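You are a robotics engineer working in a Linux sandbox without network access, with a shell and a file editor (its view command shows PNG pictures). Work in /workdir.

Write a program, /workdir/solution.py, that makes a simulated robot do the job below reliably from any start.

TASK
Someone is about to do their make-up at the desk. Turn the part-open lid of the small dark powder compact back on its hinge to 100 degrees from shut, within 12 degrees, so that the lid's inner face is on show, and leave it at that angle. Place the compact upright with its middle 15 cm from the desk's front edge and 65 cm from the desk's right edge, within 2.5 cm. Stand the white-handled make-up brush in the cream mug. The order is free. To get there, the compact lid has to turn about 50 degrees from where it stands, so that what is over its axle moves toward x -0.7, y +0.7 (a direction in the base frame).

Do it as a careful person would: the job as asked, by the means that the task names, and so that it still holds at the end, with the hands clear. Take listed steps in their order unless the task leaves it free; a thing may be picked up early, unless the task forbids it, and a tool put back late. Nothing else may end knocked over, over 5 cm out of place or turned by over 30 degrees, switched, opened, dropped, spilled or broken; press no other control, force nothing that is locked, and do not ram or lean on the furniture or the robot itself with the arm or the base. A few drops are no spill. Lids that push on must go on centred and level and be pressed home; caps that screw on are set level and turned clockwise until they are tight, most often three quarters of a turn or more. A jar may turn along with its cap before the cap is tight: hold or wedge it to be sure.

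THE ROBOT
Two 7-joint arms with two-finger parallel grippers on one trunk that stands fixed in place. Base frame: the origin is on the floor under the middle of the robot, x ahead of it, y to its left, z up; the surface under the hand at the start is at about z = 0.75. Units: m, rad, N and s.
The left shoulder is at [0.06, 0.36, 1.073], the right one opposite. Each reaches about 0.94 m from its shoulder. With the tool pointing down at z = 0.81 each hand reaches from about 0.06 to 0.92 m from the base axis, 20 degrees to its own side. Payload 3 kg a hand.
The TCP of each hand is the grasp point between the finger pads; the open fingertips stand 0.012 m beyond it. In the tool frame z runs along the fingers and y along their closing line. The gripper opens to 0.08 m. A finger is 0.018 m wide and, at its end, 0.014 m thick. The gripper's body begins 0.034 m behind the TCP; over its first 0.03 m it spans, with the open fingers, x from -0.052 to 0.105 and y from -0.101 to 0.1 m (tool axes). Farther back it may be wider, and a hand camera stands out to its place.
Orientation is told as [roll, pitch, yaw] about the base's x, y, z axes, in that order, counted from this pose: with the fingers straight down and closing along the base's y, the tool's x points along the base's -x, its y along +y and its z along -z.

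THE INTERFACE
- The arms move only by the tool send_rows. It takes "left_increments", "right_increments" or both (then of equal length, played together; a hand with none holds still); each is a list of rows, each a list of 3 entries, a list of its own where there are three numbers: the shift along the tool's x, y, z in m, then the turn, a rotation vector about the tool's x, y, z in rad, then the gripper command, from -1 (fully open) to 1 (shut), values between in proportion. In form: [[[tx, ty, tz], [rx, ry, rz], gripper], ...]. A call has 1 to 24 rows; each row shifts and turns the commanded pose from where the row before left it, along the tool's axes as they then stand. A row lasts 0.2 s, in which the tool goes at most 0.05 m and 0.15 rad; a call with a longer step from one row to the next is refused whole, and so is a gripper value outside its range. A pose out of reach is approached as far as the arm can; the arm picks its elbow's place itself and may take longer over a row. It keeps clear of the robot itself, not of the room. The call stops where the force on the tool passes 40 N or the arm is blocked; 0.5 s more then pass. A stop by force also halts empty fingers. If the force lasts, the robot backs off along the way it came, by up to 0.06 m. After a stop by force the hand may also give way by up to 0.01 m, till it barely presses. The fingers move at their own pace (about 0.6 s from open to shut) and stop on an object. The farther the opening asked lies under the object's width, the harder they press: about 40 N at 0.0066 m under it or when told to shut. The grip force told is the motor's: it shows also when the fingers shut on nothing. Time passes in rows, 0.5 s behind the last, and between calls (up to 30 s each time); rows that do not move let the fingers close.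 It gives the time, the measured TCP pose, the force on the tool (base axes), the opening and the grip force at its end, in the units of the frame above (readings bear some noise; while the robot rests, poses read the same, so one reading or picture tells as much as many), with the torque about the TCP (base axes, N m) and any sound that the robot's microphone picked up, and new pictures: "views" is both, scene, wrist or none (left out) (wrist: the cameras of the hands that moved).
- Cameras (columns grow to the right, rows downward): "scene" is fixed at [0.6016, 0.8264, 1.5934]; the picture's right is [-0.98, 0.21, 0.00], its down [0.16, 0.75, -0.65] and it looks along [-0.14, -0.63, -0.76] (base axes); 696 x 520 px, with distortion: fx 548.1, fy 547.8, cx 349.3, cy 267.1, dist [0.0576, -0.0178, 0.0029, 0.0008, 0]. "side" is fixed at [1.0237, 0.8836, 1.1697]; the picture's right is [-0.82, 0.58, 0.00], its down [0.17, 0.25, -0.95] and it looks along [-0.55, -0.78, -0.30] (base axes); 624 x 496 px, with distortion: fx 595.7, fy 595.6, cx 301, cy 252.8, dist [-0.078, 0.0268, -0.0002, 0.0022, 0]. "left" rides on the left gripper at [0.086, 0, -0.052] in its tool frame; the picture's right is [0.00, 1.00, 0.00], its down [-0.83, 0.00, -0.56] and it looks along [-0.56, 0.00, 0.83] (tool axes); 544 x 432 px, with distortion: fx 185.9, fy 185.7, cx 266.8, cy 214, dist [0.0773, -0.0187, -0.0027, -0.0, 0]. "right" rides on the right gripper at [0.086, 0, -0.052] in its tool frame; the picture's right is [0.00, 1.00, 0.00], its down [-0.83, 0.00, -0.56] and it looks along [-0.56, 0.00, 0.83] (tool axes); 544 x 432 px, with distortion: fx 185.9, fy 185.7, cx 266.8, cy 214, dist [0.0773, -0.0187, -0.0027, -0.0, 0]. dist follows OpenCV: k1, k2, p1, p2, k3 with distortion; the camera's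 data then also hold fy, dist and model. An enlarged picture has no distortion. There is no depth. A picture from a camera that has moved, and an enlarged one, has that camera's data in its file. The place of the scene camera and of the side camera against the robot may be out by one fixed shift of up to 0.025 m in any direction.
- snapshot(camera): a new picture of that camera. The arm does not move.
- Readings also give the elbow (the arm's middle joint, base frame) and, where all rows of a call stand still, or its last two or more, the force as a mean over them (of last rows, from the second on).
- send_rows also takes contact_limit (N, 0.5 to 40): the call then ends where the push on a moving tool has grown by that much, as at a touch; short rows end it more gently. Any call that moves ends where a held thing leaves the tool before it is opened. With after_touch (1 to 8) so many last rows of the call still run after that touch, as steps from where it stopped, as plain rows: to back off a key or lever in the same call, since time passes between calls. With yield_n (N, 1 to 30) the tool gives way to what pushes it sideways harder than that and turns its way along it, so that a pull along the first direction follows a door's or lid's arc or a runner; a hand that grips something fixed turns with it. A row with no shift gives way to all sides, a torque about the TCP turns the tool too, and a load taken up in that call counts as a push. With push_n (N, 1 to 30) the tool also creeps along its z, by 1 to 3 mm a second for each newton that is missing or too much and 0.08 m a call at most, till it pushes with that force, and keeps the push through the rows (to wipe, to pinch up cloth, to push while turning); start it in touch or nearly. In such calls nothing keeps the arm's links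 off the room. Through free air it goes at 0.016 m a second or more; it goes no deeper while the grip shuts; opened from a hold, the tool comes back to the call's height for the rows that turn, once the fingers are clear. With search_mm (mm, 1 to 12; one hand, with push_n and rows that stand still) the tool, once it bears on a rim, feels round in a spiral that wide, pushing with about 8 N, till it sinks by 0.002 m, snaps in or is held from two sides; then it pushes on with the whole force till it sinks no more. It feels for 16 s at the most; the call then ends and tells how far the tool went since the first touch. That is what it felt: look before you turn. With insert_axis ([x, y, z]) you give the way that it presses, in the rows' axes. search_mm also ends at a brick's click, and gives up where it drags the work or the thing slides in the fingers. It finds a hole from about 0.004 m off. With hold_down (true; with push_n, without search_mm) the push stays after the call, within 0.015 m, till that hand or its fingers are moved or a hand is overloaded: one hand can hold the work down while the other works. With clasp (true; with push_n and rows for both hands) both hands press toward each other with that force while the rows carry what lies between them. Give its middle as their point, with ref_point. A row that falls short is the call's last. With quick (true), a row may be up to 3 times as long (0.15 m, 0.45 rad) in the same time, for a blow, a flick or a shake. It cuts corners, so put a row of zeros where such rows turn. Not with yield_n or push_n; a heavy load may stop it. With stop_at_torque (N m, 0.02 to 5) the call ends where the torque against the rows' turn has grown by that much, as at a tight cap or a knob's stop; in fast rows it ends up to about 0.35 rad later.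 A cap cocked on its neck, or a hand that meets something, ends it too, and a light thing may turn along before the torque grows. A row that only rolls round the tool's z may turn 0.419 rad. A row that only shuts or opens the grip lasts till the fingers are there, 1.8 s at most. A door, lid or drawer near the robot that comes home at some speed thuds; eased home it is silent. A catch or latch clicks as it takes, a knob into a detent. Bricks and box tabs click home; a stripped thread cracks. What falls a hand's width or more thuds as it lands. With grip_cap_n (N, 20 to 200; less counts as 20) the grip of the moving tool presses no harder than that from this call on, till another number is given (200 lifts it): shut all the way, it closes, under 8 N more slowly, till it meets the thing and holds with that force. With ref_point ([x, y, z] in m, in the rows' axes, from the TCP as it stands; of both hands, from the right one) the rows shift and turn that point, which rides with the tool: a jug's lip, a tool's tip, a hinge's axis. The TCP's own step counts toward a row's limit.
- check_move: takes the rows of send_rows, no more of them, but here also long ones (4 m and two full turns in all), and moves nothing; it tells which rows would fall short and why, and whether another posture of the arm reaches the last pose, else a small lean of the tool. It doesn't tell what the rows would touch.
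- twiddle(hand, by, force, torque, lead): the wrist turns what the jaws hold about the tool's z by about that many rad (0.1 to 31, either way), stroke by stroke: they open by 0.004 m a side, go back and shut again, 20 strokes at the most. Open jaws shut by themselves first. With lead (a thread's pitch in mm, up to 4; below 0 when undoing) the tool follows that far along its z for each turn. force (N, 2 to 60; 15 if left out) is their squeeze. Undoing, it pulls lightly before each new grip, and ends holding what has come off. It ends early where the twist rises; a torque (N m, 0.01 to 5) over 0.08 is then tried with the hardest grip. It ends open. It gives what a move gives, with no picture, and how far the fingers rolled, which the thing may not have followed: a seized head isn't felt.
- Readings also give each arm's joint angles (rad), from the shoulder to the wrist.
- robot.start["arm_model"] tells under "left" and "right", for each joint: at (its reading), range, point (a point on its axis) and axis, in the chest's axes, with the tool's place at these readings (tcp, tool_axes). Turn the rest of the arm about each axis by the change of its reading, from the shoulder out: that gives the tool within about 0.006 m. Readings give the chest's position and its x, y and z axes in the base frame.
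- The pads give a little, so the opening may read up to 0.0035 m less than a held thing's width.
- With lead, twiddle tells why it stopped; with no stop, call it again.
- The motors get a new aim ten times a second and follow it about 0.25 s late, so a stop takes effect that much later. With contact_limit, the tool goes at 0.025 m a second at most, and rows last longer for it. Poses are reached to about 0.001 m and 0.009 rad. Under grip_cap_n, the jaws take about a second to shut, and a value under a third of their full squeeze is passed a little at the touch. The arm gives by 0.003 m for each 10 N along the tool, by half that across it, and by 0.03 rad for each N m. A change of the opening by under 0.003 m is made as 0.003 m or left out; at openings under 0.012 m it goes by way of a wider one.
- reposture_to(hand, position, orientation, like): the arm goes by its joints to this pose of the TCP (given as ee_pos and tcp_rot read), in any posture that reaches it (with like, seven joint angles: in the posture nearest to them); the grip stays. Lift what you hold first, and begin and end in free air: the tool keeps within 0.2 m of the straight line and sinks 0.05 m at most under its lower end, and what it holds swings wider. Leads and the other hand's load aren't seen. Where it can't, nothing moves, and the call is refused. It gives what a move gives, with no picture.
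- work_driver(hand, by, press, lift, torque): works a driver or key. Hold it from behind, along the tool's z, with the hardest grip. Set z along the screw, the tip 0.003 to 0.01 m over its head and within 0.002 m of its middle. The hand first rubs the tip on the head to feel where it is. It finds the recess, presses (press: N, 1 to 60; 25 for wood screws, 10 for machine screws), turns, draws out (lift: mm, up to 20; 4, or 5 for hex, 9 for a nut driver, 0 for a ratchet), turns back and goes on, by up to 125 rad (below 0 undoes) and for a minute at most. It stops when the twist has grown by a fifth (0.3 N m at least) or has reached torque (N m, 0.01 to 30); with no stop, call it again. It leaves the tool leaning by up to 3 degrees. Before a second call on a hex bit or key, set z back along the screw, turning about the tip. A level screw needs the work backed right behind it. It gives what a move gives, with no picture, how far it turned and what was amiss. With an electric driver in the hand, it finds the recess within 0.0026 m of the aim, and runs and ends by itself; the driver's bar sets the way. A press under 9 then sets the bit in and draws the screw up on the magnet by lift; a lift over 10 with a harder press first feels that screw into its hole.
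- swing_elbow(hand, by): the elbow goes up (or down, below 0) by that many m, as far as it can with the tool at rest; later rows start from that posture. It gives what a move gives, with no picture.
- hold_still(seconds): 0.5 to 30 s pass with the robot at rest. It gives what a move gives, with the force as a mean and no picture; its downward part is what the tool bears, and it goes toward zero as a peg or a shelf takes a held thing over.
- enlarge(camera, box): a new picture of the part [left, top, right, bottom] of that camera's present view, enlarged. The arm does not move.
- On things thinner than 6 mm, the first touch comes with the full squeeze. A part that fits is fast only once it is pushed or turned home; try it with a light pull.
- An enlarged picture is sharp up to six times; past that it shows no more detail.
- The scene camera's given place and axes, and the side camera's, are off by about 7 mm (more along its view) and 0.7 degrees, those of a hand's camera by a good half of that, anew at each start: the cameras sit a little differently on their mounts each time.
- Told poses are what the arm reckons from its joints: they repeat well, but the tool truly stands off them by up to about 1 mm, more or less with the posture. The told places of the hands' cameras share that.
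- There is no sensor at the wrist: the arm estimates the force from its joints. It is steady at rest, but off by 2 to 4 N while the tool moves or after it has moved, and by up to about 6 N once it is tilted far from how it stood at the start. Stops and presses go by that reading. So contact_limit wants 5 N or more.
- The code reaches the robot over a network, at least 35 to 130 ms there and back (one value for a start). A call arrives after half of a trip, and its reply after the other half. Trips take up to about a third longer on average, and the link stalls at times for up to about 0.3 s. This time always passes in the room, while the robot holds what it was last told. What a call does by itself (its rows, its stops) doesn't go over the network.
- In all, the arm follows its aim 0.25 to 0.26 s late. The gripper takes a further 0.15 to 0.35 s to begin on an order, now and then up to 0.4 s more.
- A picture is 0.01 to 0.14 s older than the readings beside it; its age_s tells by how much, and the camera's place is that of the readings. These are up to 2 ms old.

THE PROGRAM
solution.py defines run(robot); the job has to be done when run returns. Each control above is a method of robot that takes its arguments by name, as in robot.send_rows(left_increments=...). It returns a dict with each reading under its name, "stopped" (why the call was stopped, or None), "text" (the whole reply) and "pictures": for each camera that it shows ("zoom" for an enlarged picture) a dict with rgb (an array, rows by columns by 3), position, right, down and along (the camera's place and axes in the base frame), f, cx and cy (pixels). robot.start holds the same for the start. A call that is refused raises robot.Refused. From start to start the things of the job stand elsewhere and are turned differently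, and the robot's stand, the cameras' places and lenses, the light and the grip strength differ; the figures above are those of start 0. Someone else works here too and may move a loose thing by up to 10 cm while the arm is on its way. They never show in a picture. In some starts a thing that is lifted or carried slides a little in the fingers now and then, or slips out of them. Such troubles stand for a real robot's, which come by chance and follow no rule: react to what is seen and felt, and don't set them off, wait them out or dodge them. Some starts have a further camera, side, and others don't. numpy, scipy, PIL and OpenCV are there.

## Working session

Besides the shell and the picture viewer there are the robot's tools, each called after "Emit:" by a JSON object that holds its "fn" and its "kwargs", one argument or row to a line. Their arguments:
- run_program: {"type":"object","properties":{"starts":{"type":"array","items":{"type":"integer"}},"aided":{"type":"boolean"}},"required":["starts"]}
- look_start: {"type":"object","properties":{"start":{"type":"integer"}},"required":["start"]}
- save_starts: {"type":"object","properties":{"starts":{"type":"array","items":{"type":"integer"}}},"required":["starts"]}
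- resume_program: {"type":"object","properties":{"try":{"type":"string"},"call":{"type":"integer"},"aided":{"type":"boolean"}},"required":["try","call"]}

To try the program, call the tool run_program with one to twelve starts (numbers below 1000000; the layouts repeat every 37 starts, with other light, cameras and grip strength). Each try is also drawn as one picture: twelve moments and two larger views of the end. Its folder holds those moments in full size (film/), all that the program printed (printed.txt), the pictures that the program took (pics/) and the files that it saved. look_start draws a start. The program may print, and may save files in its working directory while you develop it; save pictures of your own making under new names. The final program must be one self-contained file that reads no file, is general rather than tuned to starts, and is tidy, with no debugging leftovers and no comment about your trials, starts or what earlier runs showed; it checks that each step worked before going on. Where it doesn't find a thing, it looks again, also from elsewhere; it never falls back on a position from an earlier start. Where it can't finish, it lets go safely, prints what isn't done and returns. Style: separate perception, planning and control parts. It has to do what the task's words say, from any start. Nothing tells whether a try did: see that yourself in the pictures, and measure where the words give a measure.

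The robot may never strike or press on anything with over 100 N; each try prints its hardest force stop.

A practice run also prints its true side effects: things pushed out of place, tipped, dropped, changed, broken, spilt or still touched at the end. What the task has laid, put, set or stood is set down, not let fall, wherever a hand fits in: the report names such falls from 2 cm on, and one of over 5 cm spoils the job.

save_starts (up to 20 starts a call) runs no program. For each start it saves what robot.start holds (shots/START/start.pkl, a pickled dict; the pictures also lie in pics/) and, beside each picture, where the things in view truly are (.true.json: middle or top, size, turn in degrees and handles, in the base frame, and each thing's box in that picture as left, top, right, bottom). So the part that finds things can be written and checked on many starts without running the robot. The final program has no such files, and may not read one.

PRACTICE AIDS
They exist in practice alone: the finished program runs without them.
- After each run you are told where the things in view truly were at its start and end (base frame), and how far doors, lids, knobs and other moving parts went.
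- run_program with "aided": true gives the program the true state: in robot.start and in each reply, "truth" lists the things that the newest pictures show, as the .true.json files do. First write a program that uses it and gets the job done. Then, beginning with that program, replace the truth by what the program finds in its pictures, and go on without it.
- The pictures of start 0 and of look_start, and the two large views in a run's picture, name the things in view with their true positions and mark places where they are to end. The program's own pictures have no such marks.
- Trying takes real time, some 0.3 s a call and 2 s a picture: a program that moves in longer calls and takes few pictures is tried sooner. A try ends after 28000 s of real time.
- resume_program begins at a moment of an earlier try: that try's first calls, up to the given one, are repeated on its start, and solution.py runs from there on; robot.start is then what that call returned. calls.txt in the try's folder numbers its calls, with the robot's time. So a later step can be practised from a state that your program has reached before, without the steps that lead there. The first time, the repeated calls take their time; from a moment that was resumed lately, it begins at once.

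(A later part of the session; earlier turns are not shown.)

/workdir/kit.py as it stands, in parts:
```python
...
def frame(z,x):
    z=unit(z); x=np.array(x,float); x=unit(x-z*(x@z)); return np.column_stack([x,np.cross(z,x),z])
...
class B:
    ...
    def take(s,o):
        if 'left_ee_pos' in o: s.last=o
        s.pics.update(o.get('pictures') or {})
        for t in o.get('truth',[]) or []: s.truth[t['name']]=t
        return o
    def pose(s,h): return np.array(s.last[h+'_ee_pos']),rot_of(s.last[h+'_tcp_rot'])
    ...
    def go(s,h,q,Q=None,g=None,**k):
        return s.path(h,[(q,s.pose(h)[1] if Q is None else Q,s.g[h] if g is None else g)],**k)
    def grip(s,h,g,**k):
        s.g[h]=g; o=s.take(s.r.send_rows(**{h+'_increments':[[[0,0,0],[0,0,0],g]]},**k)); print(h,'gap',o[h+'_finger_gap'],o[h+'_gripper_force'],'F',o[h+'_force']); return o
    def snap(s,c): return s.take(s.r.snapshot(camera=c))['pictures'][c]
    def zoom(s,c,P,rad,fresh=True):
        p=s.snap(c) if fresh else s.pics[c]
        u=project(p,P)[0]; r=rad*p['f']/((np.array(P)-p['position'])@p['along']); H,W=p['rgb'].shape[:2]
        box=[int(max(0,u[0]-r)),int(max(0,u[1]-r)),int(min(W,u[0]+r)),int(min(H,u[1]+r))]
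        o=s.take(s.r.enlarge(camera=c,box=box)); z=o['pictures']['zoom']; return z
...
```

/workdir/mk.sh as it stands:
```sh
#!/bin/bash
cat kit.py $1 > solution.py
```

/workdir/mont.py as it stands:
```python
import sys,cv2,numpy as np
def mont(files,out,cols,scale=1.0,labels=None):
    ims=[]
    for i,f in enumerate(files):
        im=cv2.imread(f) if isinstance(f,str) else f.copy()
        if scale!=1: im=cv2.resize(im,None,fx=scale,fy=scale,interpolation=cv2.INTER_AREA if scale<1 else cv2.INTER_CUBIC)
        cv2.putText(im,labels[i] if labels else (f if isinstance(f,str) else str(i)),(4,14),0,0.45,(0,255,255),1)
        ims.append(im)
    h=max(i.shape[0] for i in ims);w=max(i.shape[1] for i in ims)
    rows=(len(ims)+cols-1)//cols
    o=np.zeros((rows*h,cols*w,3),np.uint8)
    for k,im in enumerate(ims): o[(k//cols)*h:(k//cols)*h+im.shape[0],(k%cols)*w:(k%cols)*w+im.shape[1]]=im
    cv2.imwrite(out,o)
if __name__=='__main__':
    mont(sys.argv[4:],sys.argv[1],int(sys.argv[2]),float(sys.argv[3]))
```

View /workdir/v/a.png

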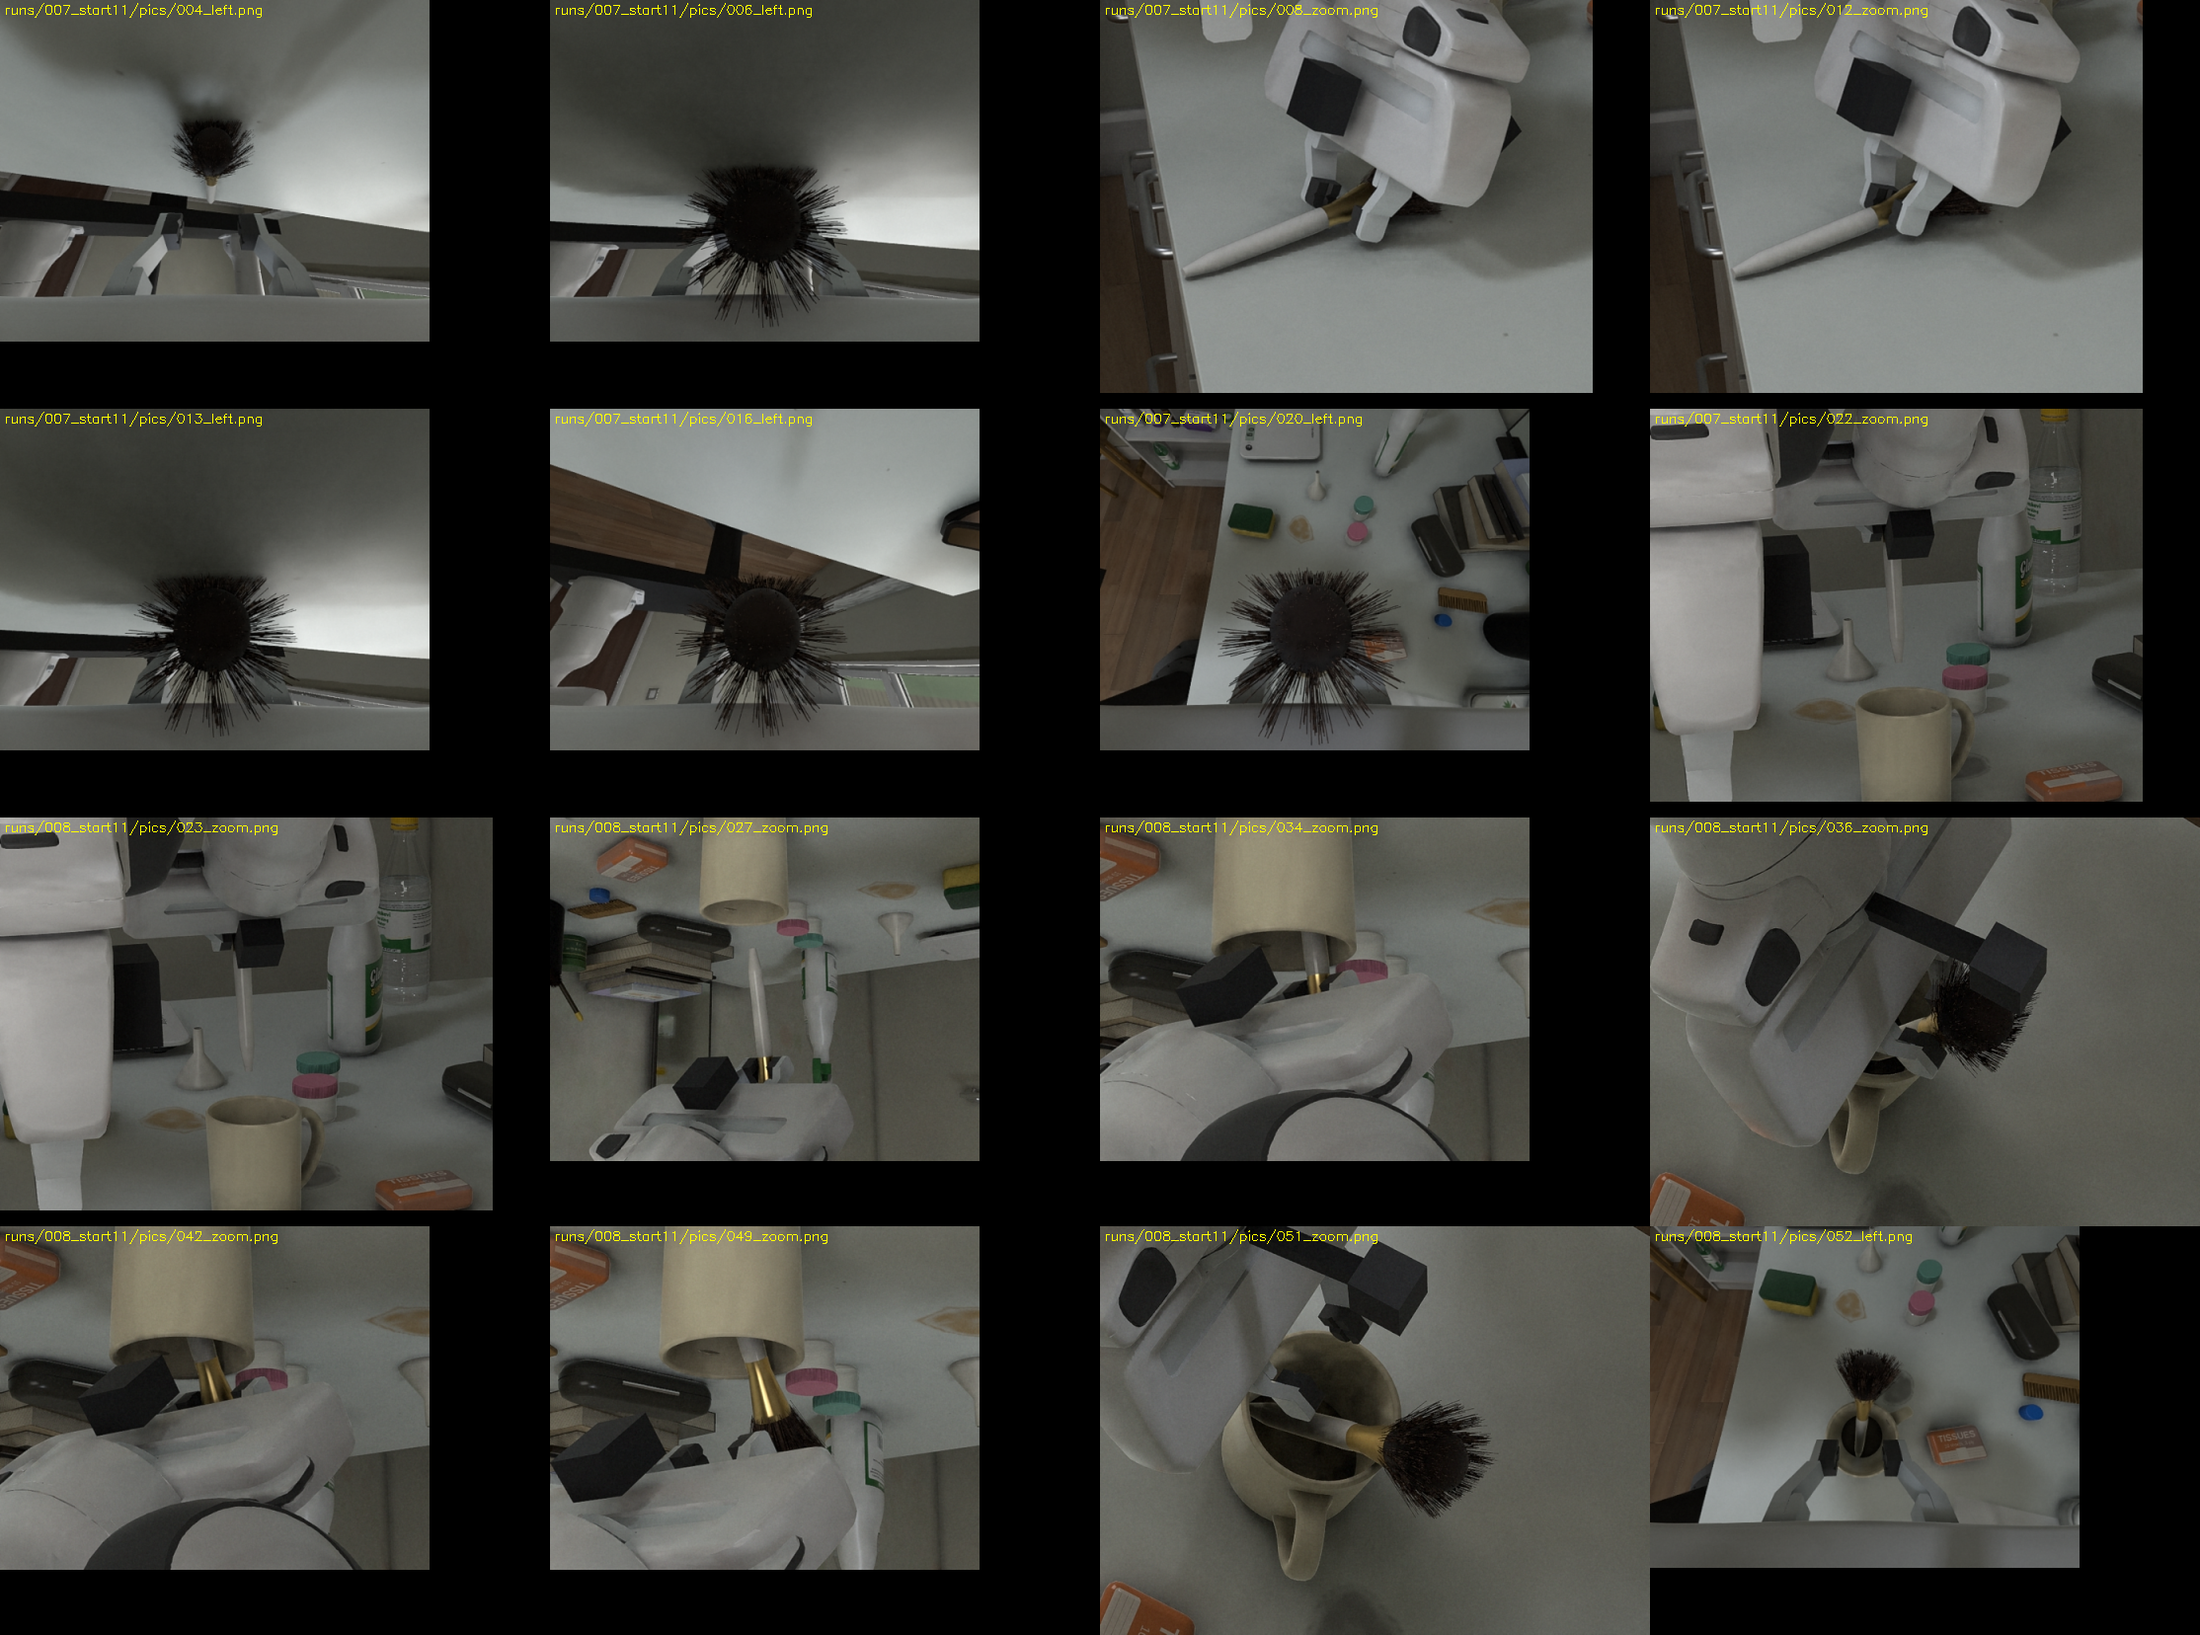

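```bash
cd /workdir; cat > e6.py <<'E'
def run(robot):
    b=B(robot); b.g['left']=1; up=np.array([0,0,1.])
    def show(tag):
        b.snap('scene'); t=b.truth['makeup brush']; print(tag,t['centre'],t['yaw'],t['tilt'],t['foot_top_z'],b.truth['mug']['centre'])
    show('s'); T=b.truth
    my=np.radians(T['mug']['yaw']); mug=np.array(T['mug']['centre'])-0.019*np.array([np.cos(my),np.sin(my),0])
    t=np.radians(29); s=0.113
    th=np.radians(84); d=np.array([0,1.,0]); ax=d*np.cos(th)+up*np.sin(th)
    Q=frame(d*np.sin(th-t)-up*np.cos(th-t),ax)
    tip=mug*[1,1,0]+[0,0,0.757]+d*0.012; q=tip+ax*s-d*0.004
    b.go('left',q+[0,0,0.11],Q,step=0.015)
    b.go('left',q+[0,0,0.02],Q,step=0.015); show('in')
    o=b.go('left',q-[0,0,0.008],Q,step=0.002,contact_limit=5); show('down'); print(b.pose('left')[0])
    b.go('left',b.pose('left')[0]+[0,0,0.0005]); show('eased')
    b.grip('left',0.4); show('rel'); b.take(robot.hold_still(seconds=2)); show('rel2')
    b.grip('left',0.1); show('rel3');
    b.go('left',b.pose('left')[0]-Q[:,2]*0.06,step=0.015); show('back'); b.take(robot.hold_still(seconds=30)); show('end'); b.zoom('scene',q,0.1); b.snap('left')
E
./mk.sh e6.py; python3 mont.py v/a.png 2 0.7 runs/004_start0/pics/*zoom.png
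```

```text
(no output)
```

Emit:
{"fn": "resume_program", "kwargs": {
  "try": "007_start11",
  "call": 19,
  "aided": true
}}

```text
start 11: the program ran to its end; ended at 65 s after 21 calls; force stops 0; side effects: none; picture: runs/009_start11/film.png
truly, at the start (base frame, m): compact lid middle [0.656, -0.313, 0.791], turned to 49.9 degrees (shut 0.0, open 115.0); powder compact middle [0.668, -0.32, 0.757], turned 61.0 degrees; desk front top [0.62, -0.12, 0.75], turned -90.0 degrees; makeup brush middle [0.572, 0.021, 0.766], turned 23.0 degrees; mug middle [0.738, 0.322, 0.797], turned 28.0 degrees; bedside cabinet middle [1.148, -0.918, 0.25], turned -90.0 degrees
truly, at the end (base frame, m): compact lid middle [0.656, -0.313, 0.791], turned to 49.9 degrees (shut 0.0, open 115.0); powder compact middle [0.668, -0.32, 0.757], turned 61.0 degrees; desk front top [0.62, -0.12, 0.75], turned -90.0 degrees; makeup brush middle [0.722, 0.326, 0.834], turned 88.0 degrees; mug middle [0.738, 0.322, 0.797], turned 28.0 degrees; bedside cabinet middle [1.148, -0.918, 0.25], turned -90.0 degrees; pocket tissue pack middle [0.868, 0.302, 0.761], turned 10.0 degrees; left desk drawer middle [0.69, 0.246, 0.649], slid to 0.0 (shut 0.0, open 0.35); tissue middle [0.908, 0.13, 0.754], its own corners [[0.86, 0.229, 0.75], [0.829, 0.043, 0.754], [0.888, 0.112, 0.761], [0.997, 0.204, 0.751]], 85% lying open; travel pot lid middle [0.83, 0.55, 0.783], turned -90.0 degrees; travel pot middle [0.83, 0.55, 0.768], turned -90.0 degrees; blue bottle cap middle [0.997, 0.354, 0.756], turned -90.0 degrees; sponge middle [0.58, 0.59, 0.766]; wooden comb middle [1.048, 0.396, 0.753], turned -10.0 degrees; travel pot lid middle [0.85, 0.62, 0.783], turned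 -90.0 degrees; powder brush middle [1.098, 0.322, 0.812], turned -86.0 degrees
truly, parts that move: compact lid turns from 0 (shut) to 115 (open) degrees: 49.9 at the start, 49.9 to 49.9 on the way, 49.9 at the end; left desk drawer slides from 0 (shut) to 350 (open) mm: 0 at the start, 0 to 0 on the way, 0 at the end
s [0.722, 0.338, 0.962] 89.0 74 [0.874, 1.049] [0.738, 0.322, 0.797]
left err [-0.0001  0.0002 -0.0012] [ 0.001 -0.002 -0.001] F [0.1, 1.5, -0.1] gap 0.0175 32.7
left err [-0.0008  0.0006  0.0012] [ 0.001 -0.003 -0.001] F [-0.1, 1.6, -0.1] gap 0.0175 32.6
in [0.72, 0.331, 0.868] 90.0 80 [0.78, 0.955] [0.738, 0.322, 0.797]
STOP stopped in row 15 (left hand): the force on the tool changed by as much as was asked; the commanded pose now lies on the row's line, as far along as the tool got
left err [0.0015 0.0003 0.0058] [ 0.001 -0.003 -0.001] F [-0.8, 1.6, -0.5] gap 0.0175 32.4
down [0.722, 0.33, 0.844] 87.0 80 [0.756, 0.932] [0.738, 0.322, 0.797]
[0.7227 0.3332 0.8672]
left err [-0.0006  0.0001 -0.0005] [0.003 0.006 0.004] F [-0.8, 1.0, -1.4] gap 0.0175 32.8
eased [0.722, 0.33, 0.844] 85.0 80 [0.756, 0.932] [0.738, 0.322, 0.797]
left gap 0.0238 0.0 F [-0.6, 1.1, -1.2]
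rel [0.722, 0.326, 0.834] 88.0 53 [0.755, 0.913] [0.738, 0.322, 0.797]
rel2 [0.722, 0.326, 0.834] 88.0 53 [0.755, 0.913] [0.738, 0.322, 0.797]
left gap 0.0356 0.0 F [-0.6, 1.1, -1.3]
rel3 [0.722, 0.326, 0.834] 88.0 53 [0.755, 0.913] [0.738, 0.322, 0.797]
left err [-0.0008  0.0008  0.0001] [ 0.002 -0.002 -0.001] F [1.1, 1.7, -0.6] gap 0.0356 0.1
back [0.722, 0.326, 0.834] 88.0 53 [0.755, 0.913] [0.738, 0.322, 0.797]
end [0.722, 0.326, 0.834] 88.0 53 [0.755, 0.913] [0.738, 0.322, 0.797]
```

```bash
mkdir -p /workdir/src; cd /workdir/src; cat > 0_common.py <<'E'
"""Stand the make-up brush in the mug, open the powder compact and put it in its place.

The file has four parts: the shapes of the things, perception (pictures in, places out),
planning (places in, hand poses out) and control (which alone talks to the robot).
"""
from dataclasses import dataclass, replace
from itertools import product

import cv2
import numpy as np
from scipy.optimize import least_squares
from scipy.spatial.transform import Rotation

# ======================================================================================
# The job and the shapes of the things (m, rad)
# ======================================================================================

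DESK_Z = 0.75
GOAL_FROM_FRONT, GOAL_FROM_RIGHT = 0.15, 0.65
PLACE_AIM, PLACE_LIMIT = 0.010, 0.025
LID_GOAL = np.radians(100)
LID_AIM, LID_LIMIT = np.radians(6), np.radians(12)

COMPACT_HALF, COMPACT_CORNER = 0.031, 0.012
BASE_HEIGHT, LID_THICKNESS = 0.014, 0.0075

MUG_RADIUS, MUG_BORE, MUG_HEIGHT, MUG_FLOOR, MUG_HANDLE_REACH = 0.039, 0.035, 0.095, 0.007, 0.078

# Lengths along the brush count from the tip of its handle.
FERRULE_START, FERRULE_END, HEAD_MIDDLE, BRUSH_LENGTH = 0.091, 0.127, 0.153, 0.173
HANDLE_RADIUS, HEAD_RADIUS = 0.007, 0.0155
LYING_TIP_HEIGHT, LYING_PITCH = 0.004, np.radians(4)

UP = np.array([0.0, 0.0, 1.0])
SIDES = ("left", "right")


class Trouble(Exception):
    """A step cannot go on as planned."""


def unit(vector):
    return np.asarray(vector, float) / np.linalg.norm(vector)


def level(angle):
    """The horizontal unit vector with this heading."""
    return np.array([np.cos(angle), np.sin(angle), 0.0])


def wrap(angle):
    return (angle + np.pi) % (2 * np.pi) - np.pi


def turn(axis, angle):
    return Rotation.from_rotvec(np.asarray(axis) * angle).as_matrix()


def frame(z, x):
    """Axes (as columns) with this z, and with x as near to the given one as can be."""
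    z = unit(z)
    x = unit(x - z * (x @ z))
    return np.column_stack([x, np.cross(z, x), z])


@dataclass(frozen=True)
class Pose:
    point: np.ndarray
    axes: np.ndarray

    def shifted(self, offset):
        return Pose(self.point + offset, self.axes)

    def backed(self, distance):
        return self.shifted(-distance * self.axes[:, 2])

    def turned(self, centre, rotation):
        return Pose(centre + rotation @ (self.point - centre), rotation @ self.axes)

    def to_base(self, points):
        return self.point + points @ self.axes.T

    def to_local(self, points):
        return (points - self.point) @ self.axes


@dataclass(frozen=True)
class Desk:
    corner: np.ndarray      # front right corner of the top
    heading: float          # from the front edge toward the back

    def point(self, from_front, from_right):
        return self.corner + from_front * level(self.heading) + from_right * level(self.heading + np.pi / 2)

    def from_front(self, points):
        return (points - self.corner) @ level(self.heading)

    def from_right(self, points):
        return (points - self.corner) @ level(self.heading + np.pi / 2)

    @property
    def goal(self):
        return self.point(GOAL_FROM_FRONT, GOAL_FROM_RIGHT)


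@dataclass(frozen=True)
class Compact:
    x: float
    y: float
    heading: float          # from the hinge toward the clasp
    lid: float              # angle from shut

    @property
    def foot(self):
        return np.array([self.x, self.y, DESK_Z])

    @property
    def middle(self):
        return self.foot + 0.03 * UP

    @property
    def base_pose(self):
        return Pose(self.foot, frame(UP, level(self.heading)))

    @property
    def hinge(self):
        return self.foot - COMPACT_HALF * level(self.heading) + BASE_HEIGHT * UP

    @property
    def hinge_axis(self):
        """The lid opens by a positive turn about this."""
        return level(self.heading - np.pi / 2)

    @property
    def lid_pose(self):
        """At the middle of the lid's inner face, with x toward the clasp and z outward."""
        return self.base_pose.shifted(BASE_HEIGHT * UP).turned(self.hinge, turn(self.hinge_axis, self.lid))


@dataclass(frozen=True)
class Mug:
    x: float
    y: float
    handle: float = None    # heading of the handle, where it was seen

    @property
    def foot(self):
        return np.array([self.x, self.y, DESK_Z])

    @property
    def middle(self):
        return self.foot + MUG_HEIGHT / 2 * UP

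    @property
    def rim(self):
        return self.foot + MUG_HEIGHT * UP


@dataclass(frozen=True)
class Brush:
    tip: np.ndarray
    axis: np.ndarray        # from the handle's tip toward the bristles

    @classmethod
    def lying(cls, x, y, heading):
        """On the desk, with the start of the ferrule over (x, y)."""
        axis = np.cos(LYING_PITCH) * level(heading) + np.sin(LYING_PITCH) * UP
        tip = np.array([x, y, DESK_Z + LYING_TIP_HEIGHT]) - FERRULE_START * axis * [1, 1, 0]
        return cls(tip, axis)

    @classmethod
    def standing(cls, mug, heading):
        """At rest in the mug: the tip against the wall, the handle on the opposite rim."""
        tip = mug.foot + (MUG_FLOOR + 0.001) * UP - (MUG_BORE - 0.006) * level(heading)
        return cls(tip, unit(mug.rim + (MUG_BORE - 0.008) * level(heading) - tip))

    def at(self, length):
        return self.tip + np.multiply.outer(length, self.axis)

    @property
    def middle(self):
        return self.at(FERRULE_START)

    @property
    def heading(self):
        return np.arctan2(self.axis[1], self.axis[0])

    @property
    def stands(self):
        return self.axis[2] > 0.5


@dataclass(frozen=True)
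class World:
    desk: Desk
    compact: Compact = None
    mug: Mug = None
    brush: Brush = None


# The hand camera's place and its right, down and viewing directions, in the tool frame.
HAND_CAMERA = Pose(np.array([0.086, 0.0, -0.052]),
                   np.column_stack([[0, 1, 0], unit([-0.828, 0, -0.561]), unit([-0.561, 0, 0.828])]))


E
cat > 2_planning.py <<'E'
# ======================================================================================
# Planning
# ======================================================================================

OPEN_GAP, BRUSH_GAP = 0.08, 0.04
FINGER_LIFT = 0.002         # fingertips over the desk at a grasp
GOOD_ROOM, LEAST_ROOM = 0.015, 0.006
GOOD_SLACK, LEAST_SLACK = 0.35, 0.08
TRAVEL_Z = DESK_Z + 0.24
APPROACH = 0.065
CARRY_LIFT = 0.012
# Away from the front the desk is crowded: (distance from the front edge, height kept free).
CROWDED = ((0.33, 0.025), (0.47, 0.22))


class Chain:
    """Kinematics of one arm, for many postures at once."""

    def __init__(self, model, chest):
        self.rest = np.array(model["at"])
        self.low, self.high = np.array(model["range"]).T
        self.points = chest.to_base(np.array(model["point"]))
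        self.axes = np.array([unit(axis) for axis in model["axis"]]) @ chest.axes.T
        self.tool = Pose(chest.to_base(np.array(model["tcp"])), chest.axes @ np.array(model["tool_axes"]).T)

    def forward(self, joints):
        rotation, shift = np.tile(np.eye(3), (len(joints), 1, 1)), np.zeros((len(joints), 3))
        axes, points = [], []
        for axis, point, angle in zip(self.axes, self.points, (joints - self.rest).T):
            axes.append(rotation @ axis)
            points.append(rotation @ point + shift)
            rotation = rotation @ Rotation.from_rotvec(np.outer(angle, axis)).as_matrix()
            shift = points[-1] - rotation @ point
        tcp = rotation @ self.tool.point + shift
        axes, points = np.stack(axes, 1), np.stack(points, 1)
        jacobian = np.concatenate([np.cross(axes, tcp[:, None] - points), 0.3 * axes], 2).transpose(0, 2, 1)
        return tcp, rotation @ self.tool.axes, jacobian

    def solve(self, joints, poses, rounds):
        """Postures near the given ones for these poses, and their slack to the joints' ends (below 0: missed)."""
        points, axes = np.array([p.point for p in poses]), np.array([p.axes for p in poses])
        for _ in range(rounds):
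            tcp, now, jacobian = self.forward(joints)
            twist = Rotation.from_matrix(axes @ now.transpose(0, 2, 1)).as_rotvec()
            error = np.hstack([points - tcp, 0.3 * twist])
            ease = 0.3 * (np.maximum(0, self.low + 0.5 - joints) - np.maximum(0, joints - self.high + 0.5))
            ease[:, 2] -= 0.15 * joints[:, 2]
            flipped = jacobian.transpose(0, 2, 1)
            rest = error[..., None] - jacobian @ ease[..., None]
            step = ease + (flipped @ np.linalg.solve(jacobian @ flipped + 4e-4 * np.eye(6), rest))[..., 0]
            step *= np.minimum(1, 0.4 / (np.abs(step).max(1, keepdims=True) + 1e-9))
            joints = np.clip(joints + step, self.low, self.high)
        slack = np.minimum(joints - self.low, self.high - joints).min(1)
        slack = np.minimum(slack, joints[:, 3] - 0.55)      # a straight elbow has no reach in reserve
        return joints, np.where(np.linalg.norm(error, axis=1) < 0.01, slack, -1.0)

    def slack(self, sequences):
        """For each sequence of poses, the least slack in the best winding of the wrist."""
        windings = np.linspace(self.low[6], self.high[6], 7)[1::2]
        joints = np.tile(self.rest, (len(sequences) * len(windings), 1))
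        joints[:, 6] = np.tile(windings, len(sequences))
        least = np.inf
        for index, poses in enumerate(zip(*sequences)):
            joints, slack = self.solve(joints, [p for p in poses for _ in windings], 12 if index else 30)
            least = np.minimum(least, slack)
        return least.reshape(len(sequences), -1).max(1)

    def follow(self, joints, path):
        """The slack at each pose of a path that begins in this posture."""
        joints, slacks = np.array([joints]), []
        for pose in path:
            joints, slack = self.solve(joints, [pose], 4)
            slacks.append(slack[0])
        return np.array(slacks)


def box_points(low, high, spacing=0.009):
    """Points on the faces of a box."""
    ticks = [np.linspace(a, b, max(2, int(np.ceil((b - a) / spacing)) + 1)) for a, b in zip(low, high)]
    grid = np.stack(np.meshgrid(*ticks), -1).reshape(-1, 3)
    return grid[(np.isclose(grid, low) | np.isclose(grid, high)).any(1)]


def finger_points(gap):
    finger = np.vstack([box_points((-0.009, 0, -0.008), (0.009, 0.014, 0.012)),
                        box_points((-0.011, 0.004, -0.036), (0.011, 0.027, -0.016))]) + [0, gap / 2, 0]
    return np.vstack([finger, finger * [1, -1, 1]])


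def body_points():
    camera = box_points((-0.014, -0.014, -0.014), (0.014, 0.014, 0.014)) @ HAND_CAMERA.axes.T + [0.087, 0, -0.069]
    wrist = [0.055 * level(a) - z * UP for a in np.arange(0, 6.2, 0.3) for z in np.arange(0.1, 0.27, 0.02)]
    return np.vstack([box_points((-0.024, -0.102, -0.14), (0.024, 0.102, -0.035), 0.012),
                      box_points((-0.053, -0.018, -0.084), (-0.028, 0.018, -0.046)),
                      np.linspace((0.025, 0, -0.1), (0.075, 0, -0.075), 6), camera, wrist])


BODY_POINTS = body_points()


def hand_points(gap):
    return np.vstack([BODY_POINTS, finger_points(gap)])


def brush_points(brush):
    lengths = np.linspace(0, BRUSH_LENGTH, 20)
    radii = np.where(lengths > FERRULE_END, HEAD_RADIUS, HANDLE_RADIUS)[:, None]
    across = frame(brush.axis, unit([0.3, 0.5, 0.1]) + 0.01 * UP)
    return np.vstack([brush.at(lengths) + radii * (across @ level(a)) for a in np.arange(6) * np.pi / 3])


def compact_points(compact):
    h = COMPACT_HALF
    return np.vstack([compact.base_pose.to_base(box_points((-h, -h, 0), (h, h, BASE_HEIGHT))),
                      compact.lid_pose.to_base(box_points((-h, -h, 0), (h, h, LID_THICKNESS)))])


def box_distance(points, pose, low, high):
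    local = pose.to_local(points)
    return np.linalg.norm(np.maximum(0, np.maximum(low - local, local - high)), axis=-1)


def post_distance(points, foot, radius, height):
    local = points - foot
    return np.hypot(np.maximum(0, np.hypot(local[:, 0], local[:, 1]) - radius), np.maximum(0, local[:, 2] - height))


def rod_distance(points, brush, start, end, radius):
    nearest = brush.at(np.clip((points - brush.tip) @ brush.axis, start, end))
    return np.linalg.norm(points - nearest, axis=-1) - radius


def room(world, points):
    """The least distance of these points from the things of the world and the crowded part of the desk."""
    depth, height = world.desk.from_front(points), points[:, 2] - DESK_Z
    gaps = [np.maximum(start - depth, height - top) for start, top in CROWDED]
    points = points[height < BRUSH_LENGTH + 0.05]
    if world.mug:
        mug = world.mug
        gaps.append(post_distance(points, mug.foot, MUG_RADIUS, MUG_HEIGHT))
        if mug.handle is None:
            gaps.append(post_distance(points, mug.foot, MUG_HANDLE_REACH, MUG_HEIGHT - 0.008))
        else:
            pose = Pose(mug.foot, frame(UP, level(mug.handle)))
            gaps.append(box_distance(points, pose, (0, -0.012, 0), (MUG_HANDLE_REACH, 0.012, MUG_HEIGHT - 0.008)))
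    if world.compact:
        h = COMPACT_HALF
        gaps.append(box_distance(points, world.compact.base_pose, (-h, -h, 0), (h, h, BASE_HEIGHT)))
        gaps.append(box_distance(points, world.compact.lid_pose, (-h, -h, -0.003), (h + 0.002, h, LID_THICKNESS)))
    if world.brush:
        gaps.append(rod_distance(points, world.brush, 0, FERRULE_END, HANDLE_RADIUS + 0.002))
        gaps.append(rod_distance(points, world.brush, FERRULE_END + 0.01, HEAD_MIDDLE + 0.005, HEAD_RADIUS + 0.004))
    return min(gap.min(initial=1.0) for gap in gaps)


def swept(path, points):
    return np.vstack([pose.to_base(points) for pose in path])


def hand_room(world, path, gap, load=None):
    """Room along a path for the hand and its load (points in the tool frame); the hand's body also clears the desk."""
    points = hand_points(gap) if load is None else np.vstack([hand_points(gap), load])
    return min(room(world, swept(path, points)), swept(path, BODY_POINTS)[:, 2].min() - DESK_Z)


def blend(start, end, step=0.04, angle=0.12, long_way=False):
    """Poses on a straight line from start (left out) to end; long_way turns the other way round the vertical."""
    quaternion = Rotation.from_matrix(end.axes @ start.axes.T).as_quat()
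    spin = wrap(2 * np.arctan2(quaternion[2], quaternion[3]))
    if long_way:
        spin -= np.copysign(2 * np.pi, spin)
    lean = Rotation.from_matrix(start.axes.T @ turn(UP, -spin) @ end.axes).as_rotvec()
    shift = end.point - start.point
    count = int(max(np.linalg.norm(shift) / step, (abs(spin) + np.linalg.norm(lean)) / angle)) + 1
    return [Pose(start.point + part * shift, turn(UP, part * spin) @ start.axes @ turn(lean, part))
            for part in np.arange(1, count + 1) / count]


def through(poses, step=0.02, angle=0.12):
    """A fine path through these poses, the first one included."""
    return [poses[0]] + [pose for a, b in zip(poses, poses[1:]) for pose in blend(a, b, step, angle)]


def raised(pose, height):
    return pose.shifted(max(0.0, height - pose.point[2]) * UP)


def plan_routes(world, chain, joints, start, end, gap, load=None, step=0.04):
    """Clear paths from start to end that the joints allow, the best first."""
    def lowest(path):
        return swept(path, hand_points(gap) if load is None else load)[:, 2].min()

    wanted = min(GOOD_ROOM, hand_room(world, [start, end], gap, load)) - 0.002
    floor = min(DESK_Z + 0.01, lowest([start, end])) - 0.002
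    routes = []
    for long_way in (False, True):
        for height in (0.0, TRAVEL_Z - 0.1, TRAVEL_Z, TRAVEL_Z + 0.08):
            above, over = raised(start, height), raised(end, height)
            path = blend(start, above, step) + blend(above, over, step, long_way=long_way) + blend(over, end, step)
            if hand_room(world, path, gap, load) >= wanted and lowest(path) >= floor:
                slacks = chain.follow(joints, path)
                ease = min(slacks[-1], GOOD_SLACK) if slacks.min() >= 0 else -1.0
                routes.append((ease - 0.002 * len(path), path))
                break
    return [path for _, path in sorted(routes, key=lambda route: -route[0])]


@dataclass(frozen=True)
class Plan:
    side: str
    poses: list
    cost: float


def choose(chains, options, room_of, count=3):
    """The best few of the options (cost, sides by preference, poses) that have room and are in reach."""
    roomy = []
    for cost, sides, poses in options:
        free = room_of(poses)
        if free >= LEAST_ROOM:
            roomy.append((cost + 150 * max(0.0, GOOD_ROOM - free), sides, poses))
    plans = []
    for side, chain in chains.items():
        own = [(cost + 0.7 * sides.index(side), poses) for cost, sides, poses in roomy if side in sides]
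        for (cost, poses), slack in zip(own, chain.slack([poses for _, poses in own]) if own else []):
            if slack >= LEAST_SLACK:
                plans.append(Plan(side, poses, cost + 4 * max(0.0, GOOD_SLACK - slack)))
    return sorted(plans, key=lambda plan: plan.cost)[:count]


def nearer_first(point):
    return SIDES if point[1] > 0.06 else SIDES[::-1]


def camera_pose(place, target, heading):
    """The tool pose that puts the hand camera at place, aimed at target, with the fingers toward heading."""
    down, _, along = frame(target - place, level(heading)).T
    axes = np.column_stack([np.cross(down, along), down, along]) @ HAND_CAMERA.axes.T
    return Pose(place - axes @ HAND_CAMERA.point, axes)


def survey_pose(x, y):
    return camera_pose(np.array([x, y, DESK_Z + 0.40]), np.array([x + 0.08, y, DESK_Z]), 0.0)


def plan_look(world, chains, side, target, outward):
    """Upright poses with the camera close above the target, at best on its `outward` side."""
    options = []
    for swing, height in product(np.radians([0, 30, -30, 60, -60, 90, -90, 135, -135, 180]), (0.17, 0.22)):
        away = level(np.arctan2(outward[1], outward[0]) + swing)
        point = np.array([target[0], target[1], DESK_Z + height]) - 0.02 * away
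        options.append((abs(swing) + 10 * height, (side,), [Pose(point, frame(-UP, away))]))
    return choose(chains, options, lambda poses: hand_room(world, poses, OPEN_GAP) - 0.01)


def on_desk(pose, gap):
    """The pose moved up or down so that its fingertips just clear the desk."""
    return pose.shifted((DESK_Z + FINGER_LIFT - pose.to_base(finger_points(gap))[:, 2].min()) * UP)


def brush_grasp(brush, length, tilt, roll, flip=1):
    """Fingers across the lying brush, the hand tilted toward the bristles; with flip 1 the camera is over them."""
    ahead = level(brush.heading)
    axes = turn(ahead, roll) @ frame(-np.cos(tilt) * UP - np.sin(tilt) * ahead, flip * ahead)
    pose = on_desk(Pose(brush.at(length), axes), BRUSH_GAP)
    rise = pose.point[2] - brush.at(length)[2]
    return pose.shifted(rise * (axes[:, 2] * [1, 1, 0]) / axes[2, 2] * (1 - np.abs(ahead)[:2].sum() * 0) - rise * np.tan(tilt) * ahead)


def in_tool(pose, brush):
    return Brush(pose.to_local(brush.tip), brush.axis @ pose.axes)


def plan_insertion(world, chains, side, held):
    """Poses (over the mug, tip on its floor, backed off) for a brush that lies as `held` in the tool frame."""
    mug, options = world.mug, []
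    others = [world.desk.goal] + ([world.compact.foot] if world.compact else [])
    for heading, lean in product(np.arange(16) * np.pi / 8, np.radians([12, 15])):
        axis = np.cos(lean) * UP + np.sin(lean) * level(heading)
        axes = frame(axis, level(heading)) @ frame(held.axis, UP).T
        down = Pose(mug.foot + MUG_FLOOR * UP - axes @ held.tip, axes)
        head = Brush.standing(mug, heading).at(HEAD_MIDDLE)
        crowding = sum(max(0.0, 0.2 - np.linalg.norm((head - other)[:2])) for other in others)
        poses = [down.shifted((MUG_HEIGHT + 0.015) * UP), down, down.backed(APPROACH)]
        options.append((10 * crowding + lean, (side,), poses))
    bare = replace(world, brush=None)
    return choose(chains, options, lambda poses: hand_room(bare, through(poses), BRUSH_GAP) + 0.004)


def plan_brush_pick(world, chains):
    """Grasps (above, on the brush, lifted) from which the same hand can stand the brush in the mug."""
    brush, options = world.brush, []
    for tilt, roll in product(np.radians([25, 18]), np.radians([0, 10, -10, 20, -20])):
        grasp = brush_grasp(brush, 0.114, tilt, roll)
        poses = [grasp.shifted(APPROACH * UP), grasp, grasp.shifted(0.11 * UP)]
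        options.append((3 * abs(roll) - 3 * tilt, nearer_first(world.mug.foot + [0, 0.1, 0]), poses))
    bare = replace(world, brush=None)
    for plan in choose(chains, options, lambda poses: hand_room(bare, through(poses[1:], 0.03), BRUSH_GAP), 8):
        if plan_insertion(world, chains, plan.side, in_tool(plan.poses[1], brush)):
            yield plan


def free_places(world, size):
    """Points of the desk's front strip, the roomiest and most central first."""
    places = [world.desk.point(depth, along) for depth in (0.11, 0.16) for along in np.arange(0.35, 1.05, 0.05)]
    return sorted(places, key=lambda p: 0.25 * abs(p[1]) - min(size, room(world, (p + 0.03 * UP)[None])))


def plan_brush_lay(world, chains, side, held):
    """Poses (above, down, above) that lay a held brush where it is easy to pick up."""
    bare, options = replace(world, brush=None), []
    for rank, place in enumerate(free_places(bare, 0.17)[:5]):
        for heading in np.arange(8) * np.pi / 4:
            brush = Brush.lying(place[0], place[1], heading)
            regrasp = brush_grasp(brush, 0.114, np.radians(25), 0.0)
            if min(hand_room(bare, [regrasp], BRUSH_GAP), room(bare, brush_points(brush)) - 0.01) < GOOD_ROOM:
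                continue
            axes = frame(brush.axis, -UP) @ frame(held.axis, UP).T
            down = Pose(brush.tip - axes @ held.tip, axes)
            down = raised(down, on_desk(down, BRUSH_GAP).point[2])
            reach = max(0.0, GOOD_SLACK - chains[nearer_first(world.mug.foot + [0, 0.1, 0])[0]].slack([[regrasp]])[0])
            options.append((0.1 * rank + 4 * reach, (side,), [down.shifted(0.11 * UP), down, down.shifted(APPROACH * UP)]))
    return choose(chains, options, lambda poses: hand_room(bare, through(poses[:2], 0.03), BRUSH_GAP))


def plan_brush_shift(world, chains):
    """Any grasp (above, on the brush, lifted) that gets the brush out of a tight or far place."""
    brush, options = world.brush, []
    for length, tilt, flip in product((0.1, 0.075, 0.05, 0.025), np.radians([0, -20, 15]), (1, -1)):
        grasp = brush_grasp(brush, length, tilt, 0.0, flip)
        poses = [grasp.shifted(APPROACH * UP), grasp, grasp.shifted(0.11 * UP)]
        options.append((10 * (0.1 - length) + abs(tilt), nearer_first(brush.middle), poses))
    bare = replace(world, brush=None)
    return choose(chains, options, lambda poses: hand_room(bare, through(poses[1:], 0.03), BRUSH_GAP))


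def lid_arc(compact, grasp, angles):
    return [grasp.turned(compact.hinge, turn(compact.hinge_axis, angle - compact.lid)) for angle in angles]


def plan_lid(world, chains):
    """Poses (backed off, on the lid's side edges, along the hinge's arc, backed off) that open the lid."""
    compact, options = world.compact, []
    ahead = level(compact.heading)
    point = compact.lid_pose.to_base(np.array([0.012, 0, LID_THICKNESS / 2]))
    for offset, flip in product(np.radians([25, 15, 35, 5, 45]), (1, -1)):
        rise = compact.lid + offset * np.clip((LID_GOAL - compact.lid) / np.radians(50), 0, 1)
        grasp = Pose(point, frame(-np.cos(rise) * ahead - np.sin(rise) * UP, flip * (np.sin(rise) * ahead - np.cos(rise) * UP)))
        arc = lid_arc(compact, grasp, np.linspace(compact.lid, LID_GOAL, 3))
        poses = [grasp.backed(APPROACH)] + arc + [arc[-1].backed(APPROACH)]
        options.append((2 * abs(offset - np.radians(22)) - 0.1 * flip, nearer_first(compact.foot), poses))
    bare = replace(world, compact=None)
    return choose(chains, options, lambda poses: hand_room(bare, through(poses), OPEN_GAP))


def plan_carry(world, chains):
    """Poses (backed off, on the base's sides, lifted, over the goal, down, backed off) that move the open compact."""
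    compact, options = world.compact, []
    ahead = level(compact.heading)
    bare = replace(world, compact=None)
    for tilt, flip in product(np.radians([22, 32]), (1, -1)):
        axes = frame(-np.cos(tilt) * UP - np.sin(tilt) * ahead, flip * ahead)
        grasp = on_desk(Pose(compact.foot + 0.008 * ahead, axes), OPEN_GAP)
        for spin, lift in product(np.radians([0, 25, -25, 50, -50, 75, -75, 100, -100, 130, -130]), (CARRY_LIFT, 0.2)):
            down = grasp.turned(compact.foot, turn(UP, spin)).shifted(world.desk.goal - compact.foot)
            poses = [grasp.backed(APPROACH), grasp, grasp.shifted(lift * UP), down.shifted(lift * UP), down, down.backed(APPROACH)]
            options.append((tilt + 0.6 * abs(spin) + 20 * lift - 0.1 * flip, nearer_first(compact.foot), poses))

    def room_of(poses):
        load = poses[1].to_local(compact_points(compact))
        own = room(replace(world, mug=None, brush=None), poses[1].to_base(BODY_POINTS)) + 0.006
        return min(own, hand_room(bare, through(poses, 0.03, 0.25), OPEN_GAP, load))

    return choose(chains, options, room_of)


E
python3 - <<'E'
import re
s=open('2_planning.py').read()
old=s[s.index("    pose = on_desk(Pose(brush.at(length), axes), BRUSH_GAP)"):s.index("def in_tool")]
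new='''    pose = on_desk(Pose(brush.at(length), axes), BRUSH_GAP)
    return pose.shifted(np.cross(ahead, UP) * np.tan(roll) * (pose.point[2] - brush.at(length)[2]))


'''
open('2_planning.py','w').write(s.replace(old,new))
E
cd ..; cat > dev.py <<'E'
import json,glob,pickle,os,time,sys
import numpy as np
def load(parts=('0_common','1_perception','2_planning','3_control')):
    import types
    m=types.ModuleType('sol'); sys.modules['sol']=m
    for p in parts:
        f=f'/workdir/src/{p}.py'
        if os.path.exists(f): exec(compile(open(f).read(),f,'exec'),m.__dict__)
    return m
S=load()
def world_of(T):
    r=np.radians
    k=T['desk front']['top']; desk=S.Desk(np.array([k[0]-0.13,k[1]-0.63,0.75]),0.)
    c=T['powder compact']; comp=S.Compact(*c['centre'][:2],r(c['yaw']-90),r(T['compact lid']['now']))
    m=T['mug']; p=np.array(m['centre'])-0.019*S.level(r(m['yaw'])); mug=S.Mug(p[0],p[1],r(m['yaw']))
    b=T['makeup brush']; p=np.array(b['centre'])+0.0045*S.level(r(b['yaw'])); br=S.Brush.lying(p[0],p[1],r(b['yaw']))
    return S.World(desk,comp,mug,br)
def shot(s):
    d=pickle.load(open(f'/workdir/shots/{s}/start.pkl','rb')); T={}
    for f in glob.glob(f'/workdir/shots/{s}/pics/*.true.json'):
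        for t in json.load(open(f))['things']: T[t['name']]=t
    return d,T
def chains_of(d):
    chest=S.Pose(np.array(d['chest position']),np.array(d['chest axes']).T)
    return {s:S.Chain(d['arm_model'][s],chest) for s in S.SIDES}
E
cat > tplan.py <<'E'
from dev import *
from dataclasses import replace
for s in range(37):
    d,T=shot(s); w=world_of(T); ch=chains_of(d); t=time.time()
    p=next(S.plan_brush_pick(w,ch),None); out=f'{s}: '
    if p:
        i=S.plan_insertion(w,ch,p.side,S.in_tool(p.poses[1],w.brush))[0]; z=i.poses[1].axes[:,2]
        out+=f'pick {p.side} {p.cost:.2f} ins {i.cost:.2f} az {np.degrees(np.arctan2(z[1],z[0])):.0f} '; hd=np.arctan2(z[1],z[0])
    else:
        q=S.plan_brush_shift(w,ch); out+=f'SHIFT {[(x.side,round(x.cost,2)) for x in q[:1]]} '; hd=0
        if q: l=S.plan_brush_lay(w,ch,q[0].side,S.in_tool(q[0].poses[1],w.brush)); out+=f'lay {[(round(x.cost,2),x.poses[1].point.round(2)) for x in l[:1]]} '
    t1=time.time()
    w=replace(w,brush=S.Brush.standing(w.mug,hd))
    l=S.plan_lid(w,ch); out+=f'| lid {[(x.side,round(x.cost,2)) for x in l[:1]]} '
    w=replace(w,compact=replace(w.compact,lid=S.LID_GOAL))
    l=S.plan_carry(w,ch); out+=f'carry {[(x.side,round(x.cost,2)) for x in l[:1]]} '
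    print(out,f'{t1-t:.1f} {time.time()-t1:.1f}s')
E
python3 tplan.py
```

```text
0: pick left -1.31 ins 0.34 az 45 | lid [('right', np.float64(0.0))] carry [('right', np.float64(0.52))]  1.0 3.1s
1: pick left 0.29 ins 0.21 az 23 | lid [('right', np.float64(0.14))] carry [('right', np.float64(0.72))]  0.8 3.7s
2: pick left -1.31 ins 0.34 az 23 | lid [('right', np.float64(0.14))] carry [('right', np.float64(0.52))]  1.0 3.0s
3: pick left -0.79 ins 0.21 az 45 | lid [('right', np.float64(0.0))] carry [('right', np.float64(0.72))]  0.5 2.7s
4: pick left -0.94 ins 0.28 az 23 | lid [('right', np.float64(0.2))] carry [('right', np.float64(0.72))]  0.9 2.6s
5: pick left -1.31 ins 0.34 az 90 | lid [('right', np.float64(1.16))] carry []  1.1 2.9s
6: pick left -1.31 ins 0.34 az 0 | lid [('left', np.float64(1.99))] carry [('right', np.float64(0.52))]  1.2 3.8s
7: pick left 0.04 ins 0.28 az 23 | lid [('left', np.float64(1.05))] carry []  1.5 3.0s
8: pick left -0.51 ins 0.21 az 23 | lid [('right', np.float64(0.14))] carry [('right', np.float64(0.52))]  1.1 3.6s
9: pick right -0.61 ins 0.34 az 0 | lid [('right', np.float64(0.0))] carry [('right', np.float64(0.72))]  0.8 2.9s
10: pick left -1.31 ins 0.34 az 23 | lid [('right', np.float64(0.0))] carry [('right', np.float64(0.53))]  1.0 3.4s
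11: pick left -1.31 ins 0.34 az 90 | lid [('right', np.float64(0.0))] carry [('right', np.float64(0.52))]  1.0 3.3s
12: pick left -1.31 ins 0.34 az 0 | lid [('right', np.float64(0.35))] carry []  0.7 1.7s
13: pick left -0.53 ins 0.34 az 23 | lid [('right', np.float64(0.22))] carry [('right', np.float64(0.52))]  0.6 1.5s
14: SHIFT [('right', np.float64(0.0))] lay [(0.0, array([ 0.6 , -0.19,  0.76]))] | lid [] carry [('right', np.float64(0.52))]  1.2 1.7s
15: pick left -1.31 ins 0.34 az 23 | lid [('right', np.float64(1.07))] carry []  0.5 1.4s
16: pick left -1.31 ins 0.34 az 23 | lid [('right', np.float64(0.14))] carry [('right', np.float64(0.72))]  0.4 1.1s
17: pick left -1.31 ins 0.34 az 0 | lid [('right', np.float64(0.6))] carry [('left', np.float64(1.22))]  0.3 1.0s
18: pick right -0.35 ins 0.34 az 0 | lid [('right', np.float64(0.49))] carry [('right', np.float64(0.52))]  0.4 3.1s
19: pick right -0.61 ins 0.34 az 45 | lid [('left', np.float64(0.8))] carry [('right', np.float64(0.52))]  1.1 3.3s
20: pick left -0.79 ins 0.21 az 23 | lid [('right', np.float64(0.49))] carry [('right', np.float64(0.52))]  0.9 2.1s
21: SHIFT [('right', np.float64(0.0))] lay [(0.0, array([0.56, 0.  , 0.76]))] | lid [('right', np.float64(0.0))] carry [('right', np.float64(0.52))]  1.0 1.9s
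22: pick left 0.35 ins 0.21 az 22 | lid [('right', np.float64(0.2))] carry [('right', np.float64(0.95))]  0.5 2.9s
23: pick left -1.31 ins 0.34 az 23 | lid [('right', np.float64(0.0))] carry [('right', np.float64(0.72))]  1.0 3.2s
24: pick left -0.94 ins 0.28 az 68 | lid [('right', np.float64(0.25))] carry [('left', np.float64(1.96))]  0.5 2.1s
25: pick left -1.15 ins 0.34 az 90 | lid [('right', np.float64(0.64))] carry [('right', np.float64(0.52))]  1.0 3.2s
26: pick left -1.09 ins 0.34 az 23 | lid [('right', np.float64(0.14))] carry [('right', np.float64(1.05))]  0.9 3.2s
27: pick left -1.31 ins 0.34 az 22 | lid [('right', np.float64(0.35))] carry [('right', np.float64(0.52))]  1.0 2.1s
28: pick left -1.31 ins 0.34 az 23 | lid [('right', np.float64(0.59))] carry [('right', np.float64(0.52))]  0.7 2.0s
29: pick right -0.61 ins 0.34 az 0 | lid [('right', np.float64(0.14))] carry [('right', np.float64(0.72))]  0.6 1.7s
30: pick left -1.31 ins 0.34 az 23 | lid [('right', np.float64(0.52))] carry []  0.6 1.7s
31: pick left -1.31 ins 0.34 az 45 | lid [('right', np.float64(0.2))] carry [('right', np.float64(0.73))]  0.5 1.7s
32: pick left -1.31 ins 0.34 az 23 | lid [('right', np.float64(0.2))] carry [('right', np.float64(0.72))]  0.5 1.8s
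33: pick right -0.61 ins 0.34 az 0 | lid [('right', np.float64(0.2))] carry [('right', np.float64(0.72))]  0.5 1.4s
34: pick left -1.04 ins 0.34 az 23 | lid [('right', np.float64(0.49))] carry [('right', np.float64(0.52))]  0.6 1.8s
35: pick left -1.05 ins 0.34 az 112 | lid [('right', np.float64(0.14))] carry [('right', np.float64(0.85))]  0.5 1.3s
36: pick left -1.31 ins 0.34 az 23 | lid [('right', np.float64(0.35))] carry []  0.5 1.5s
```

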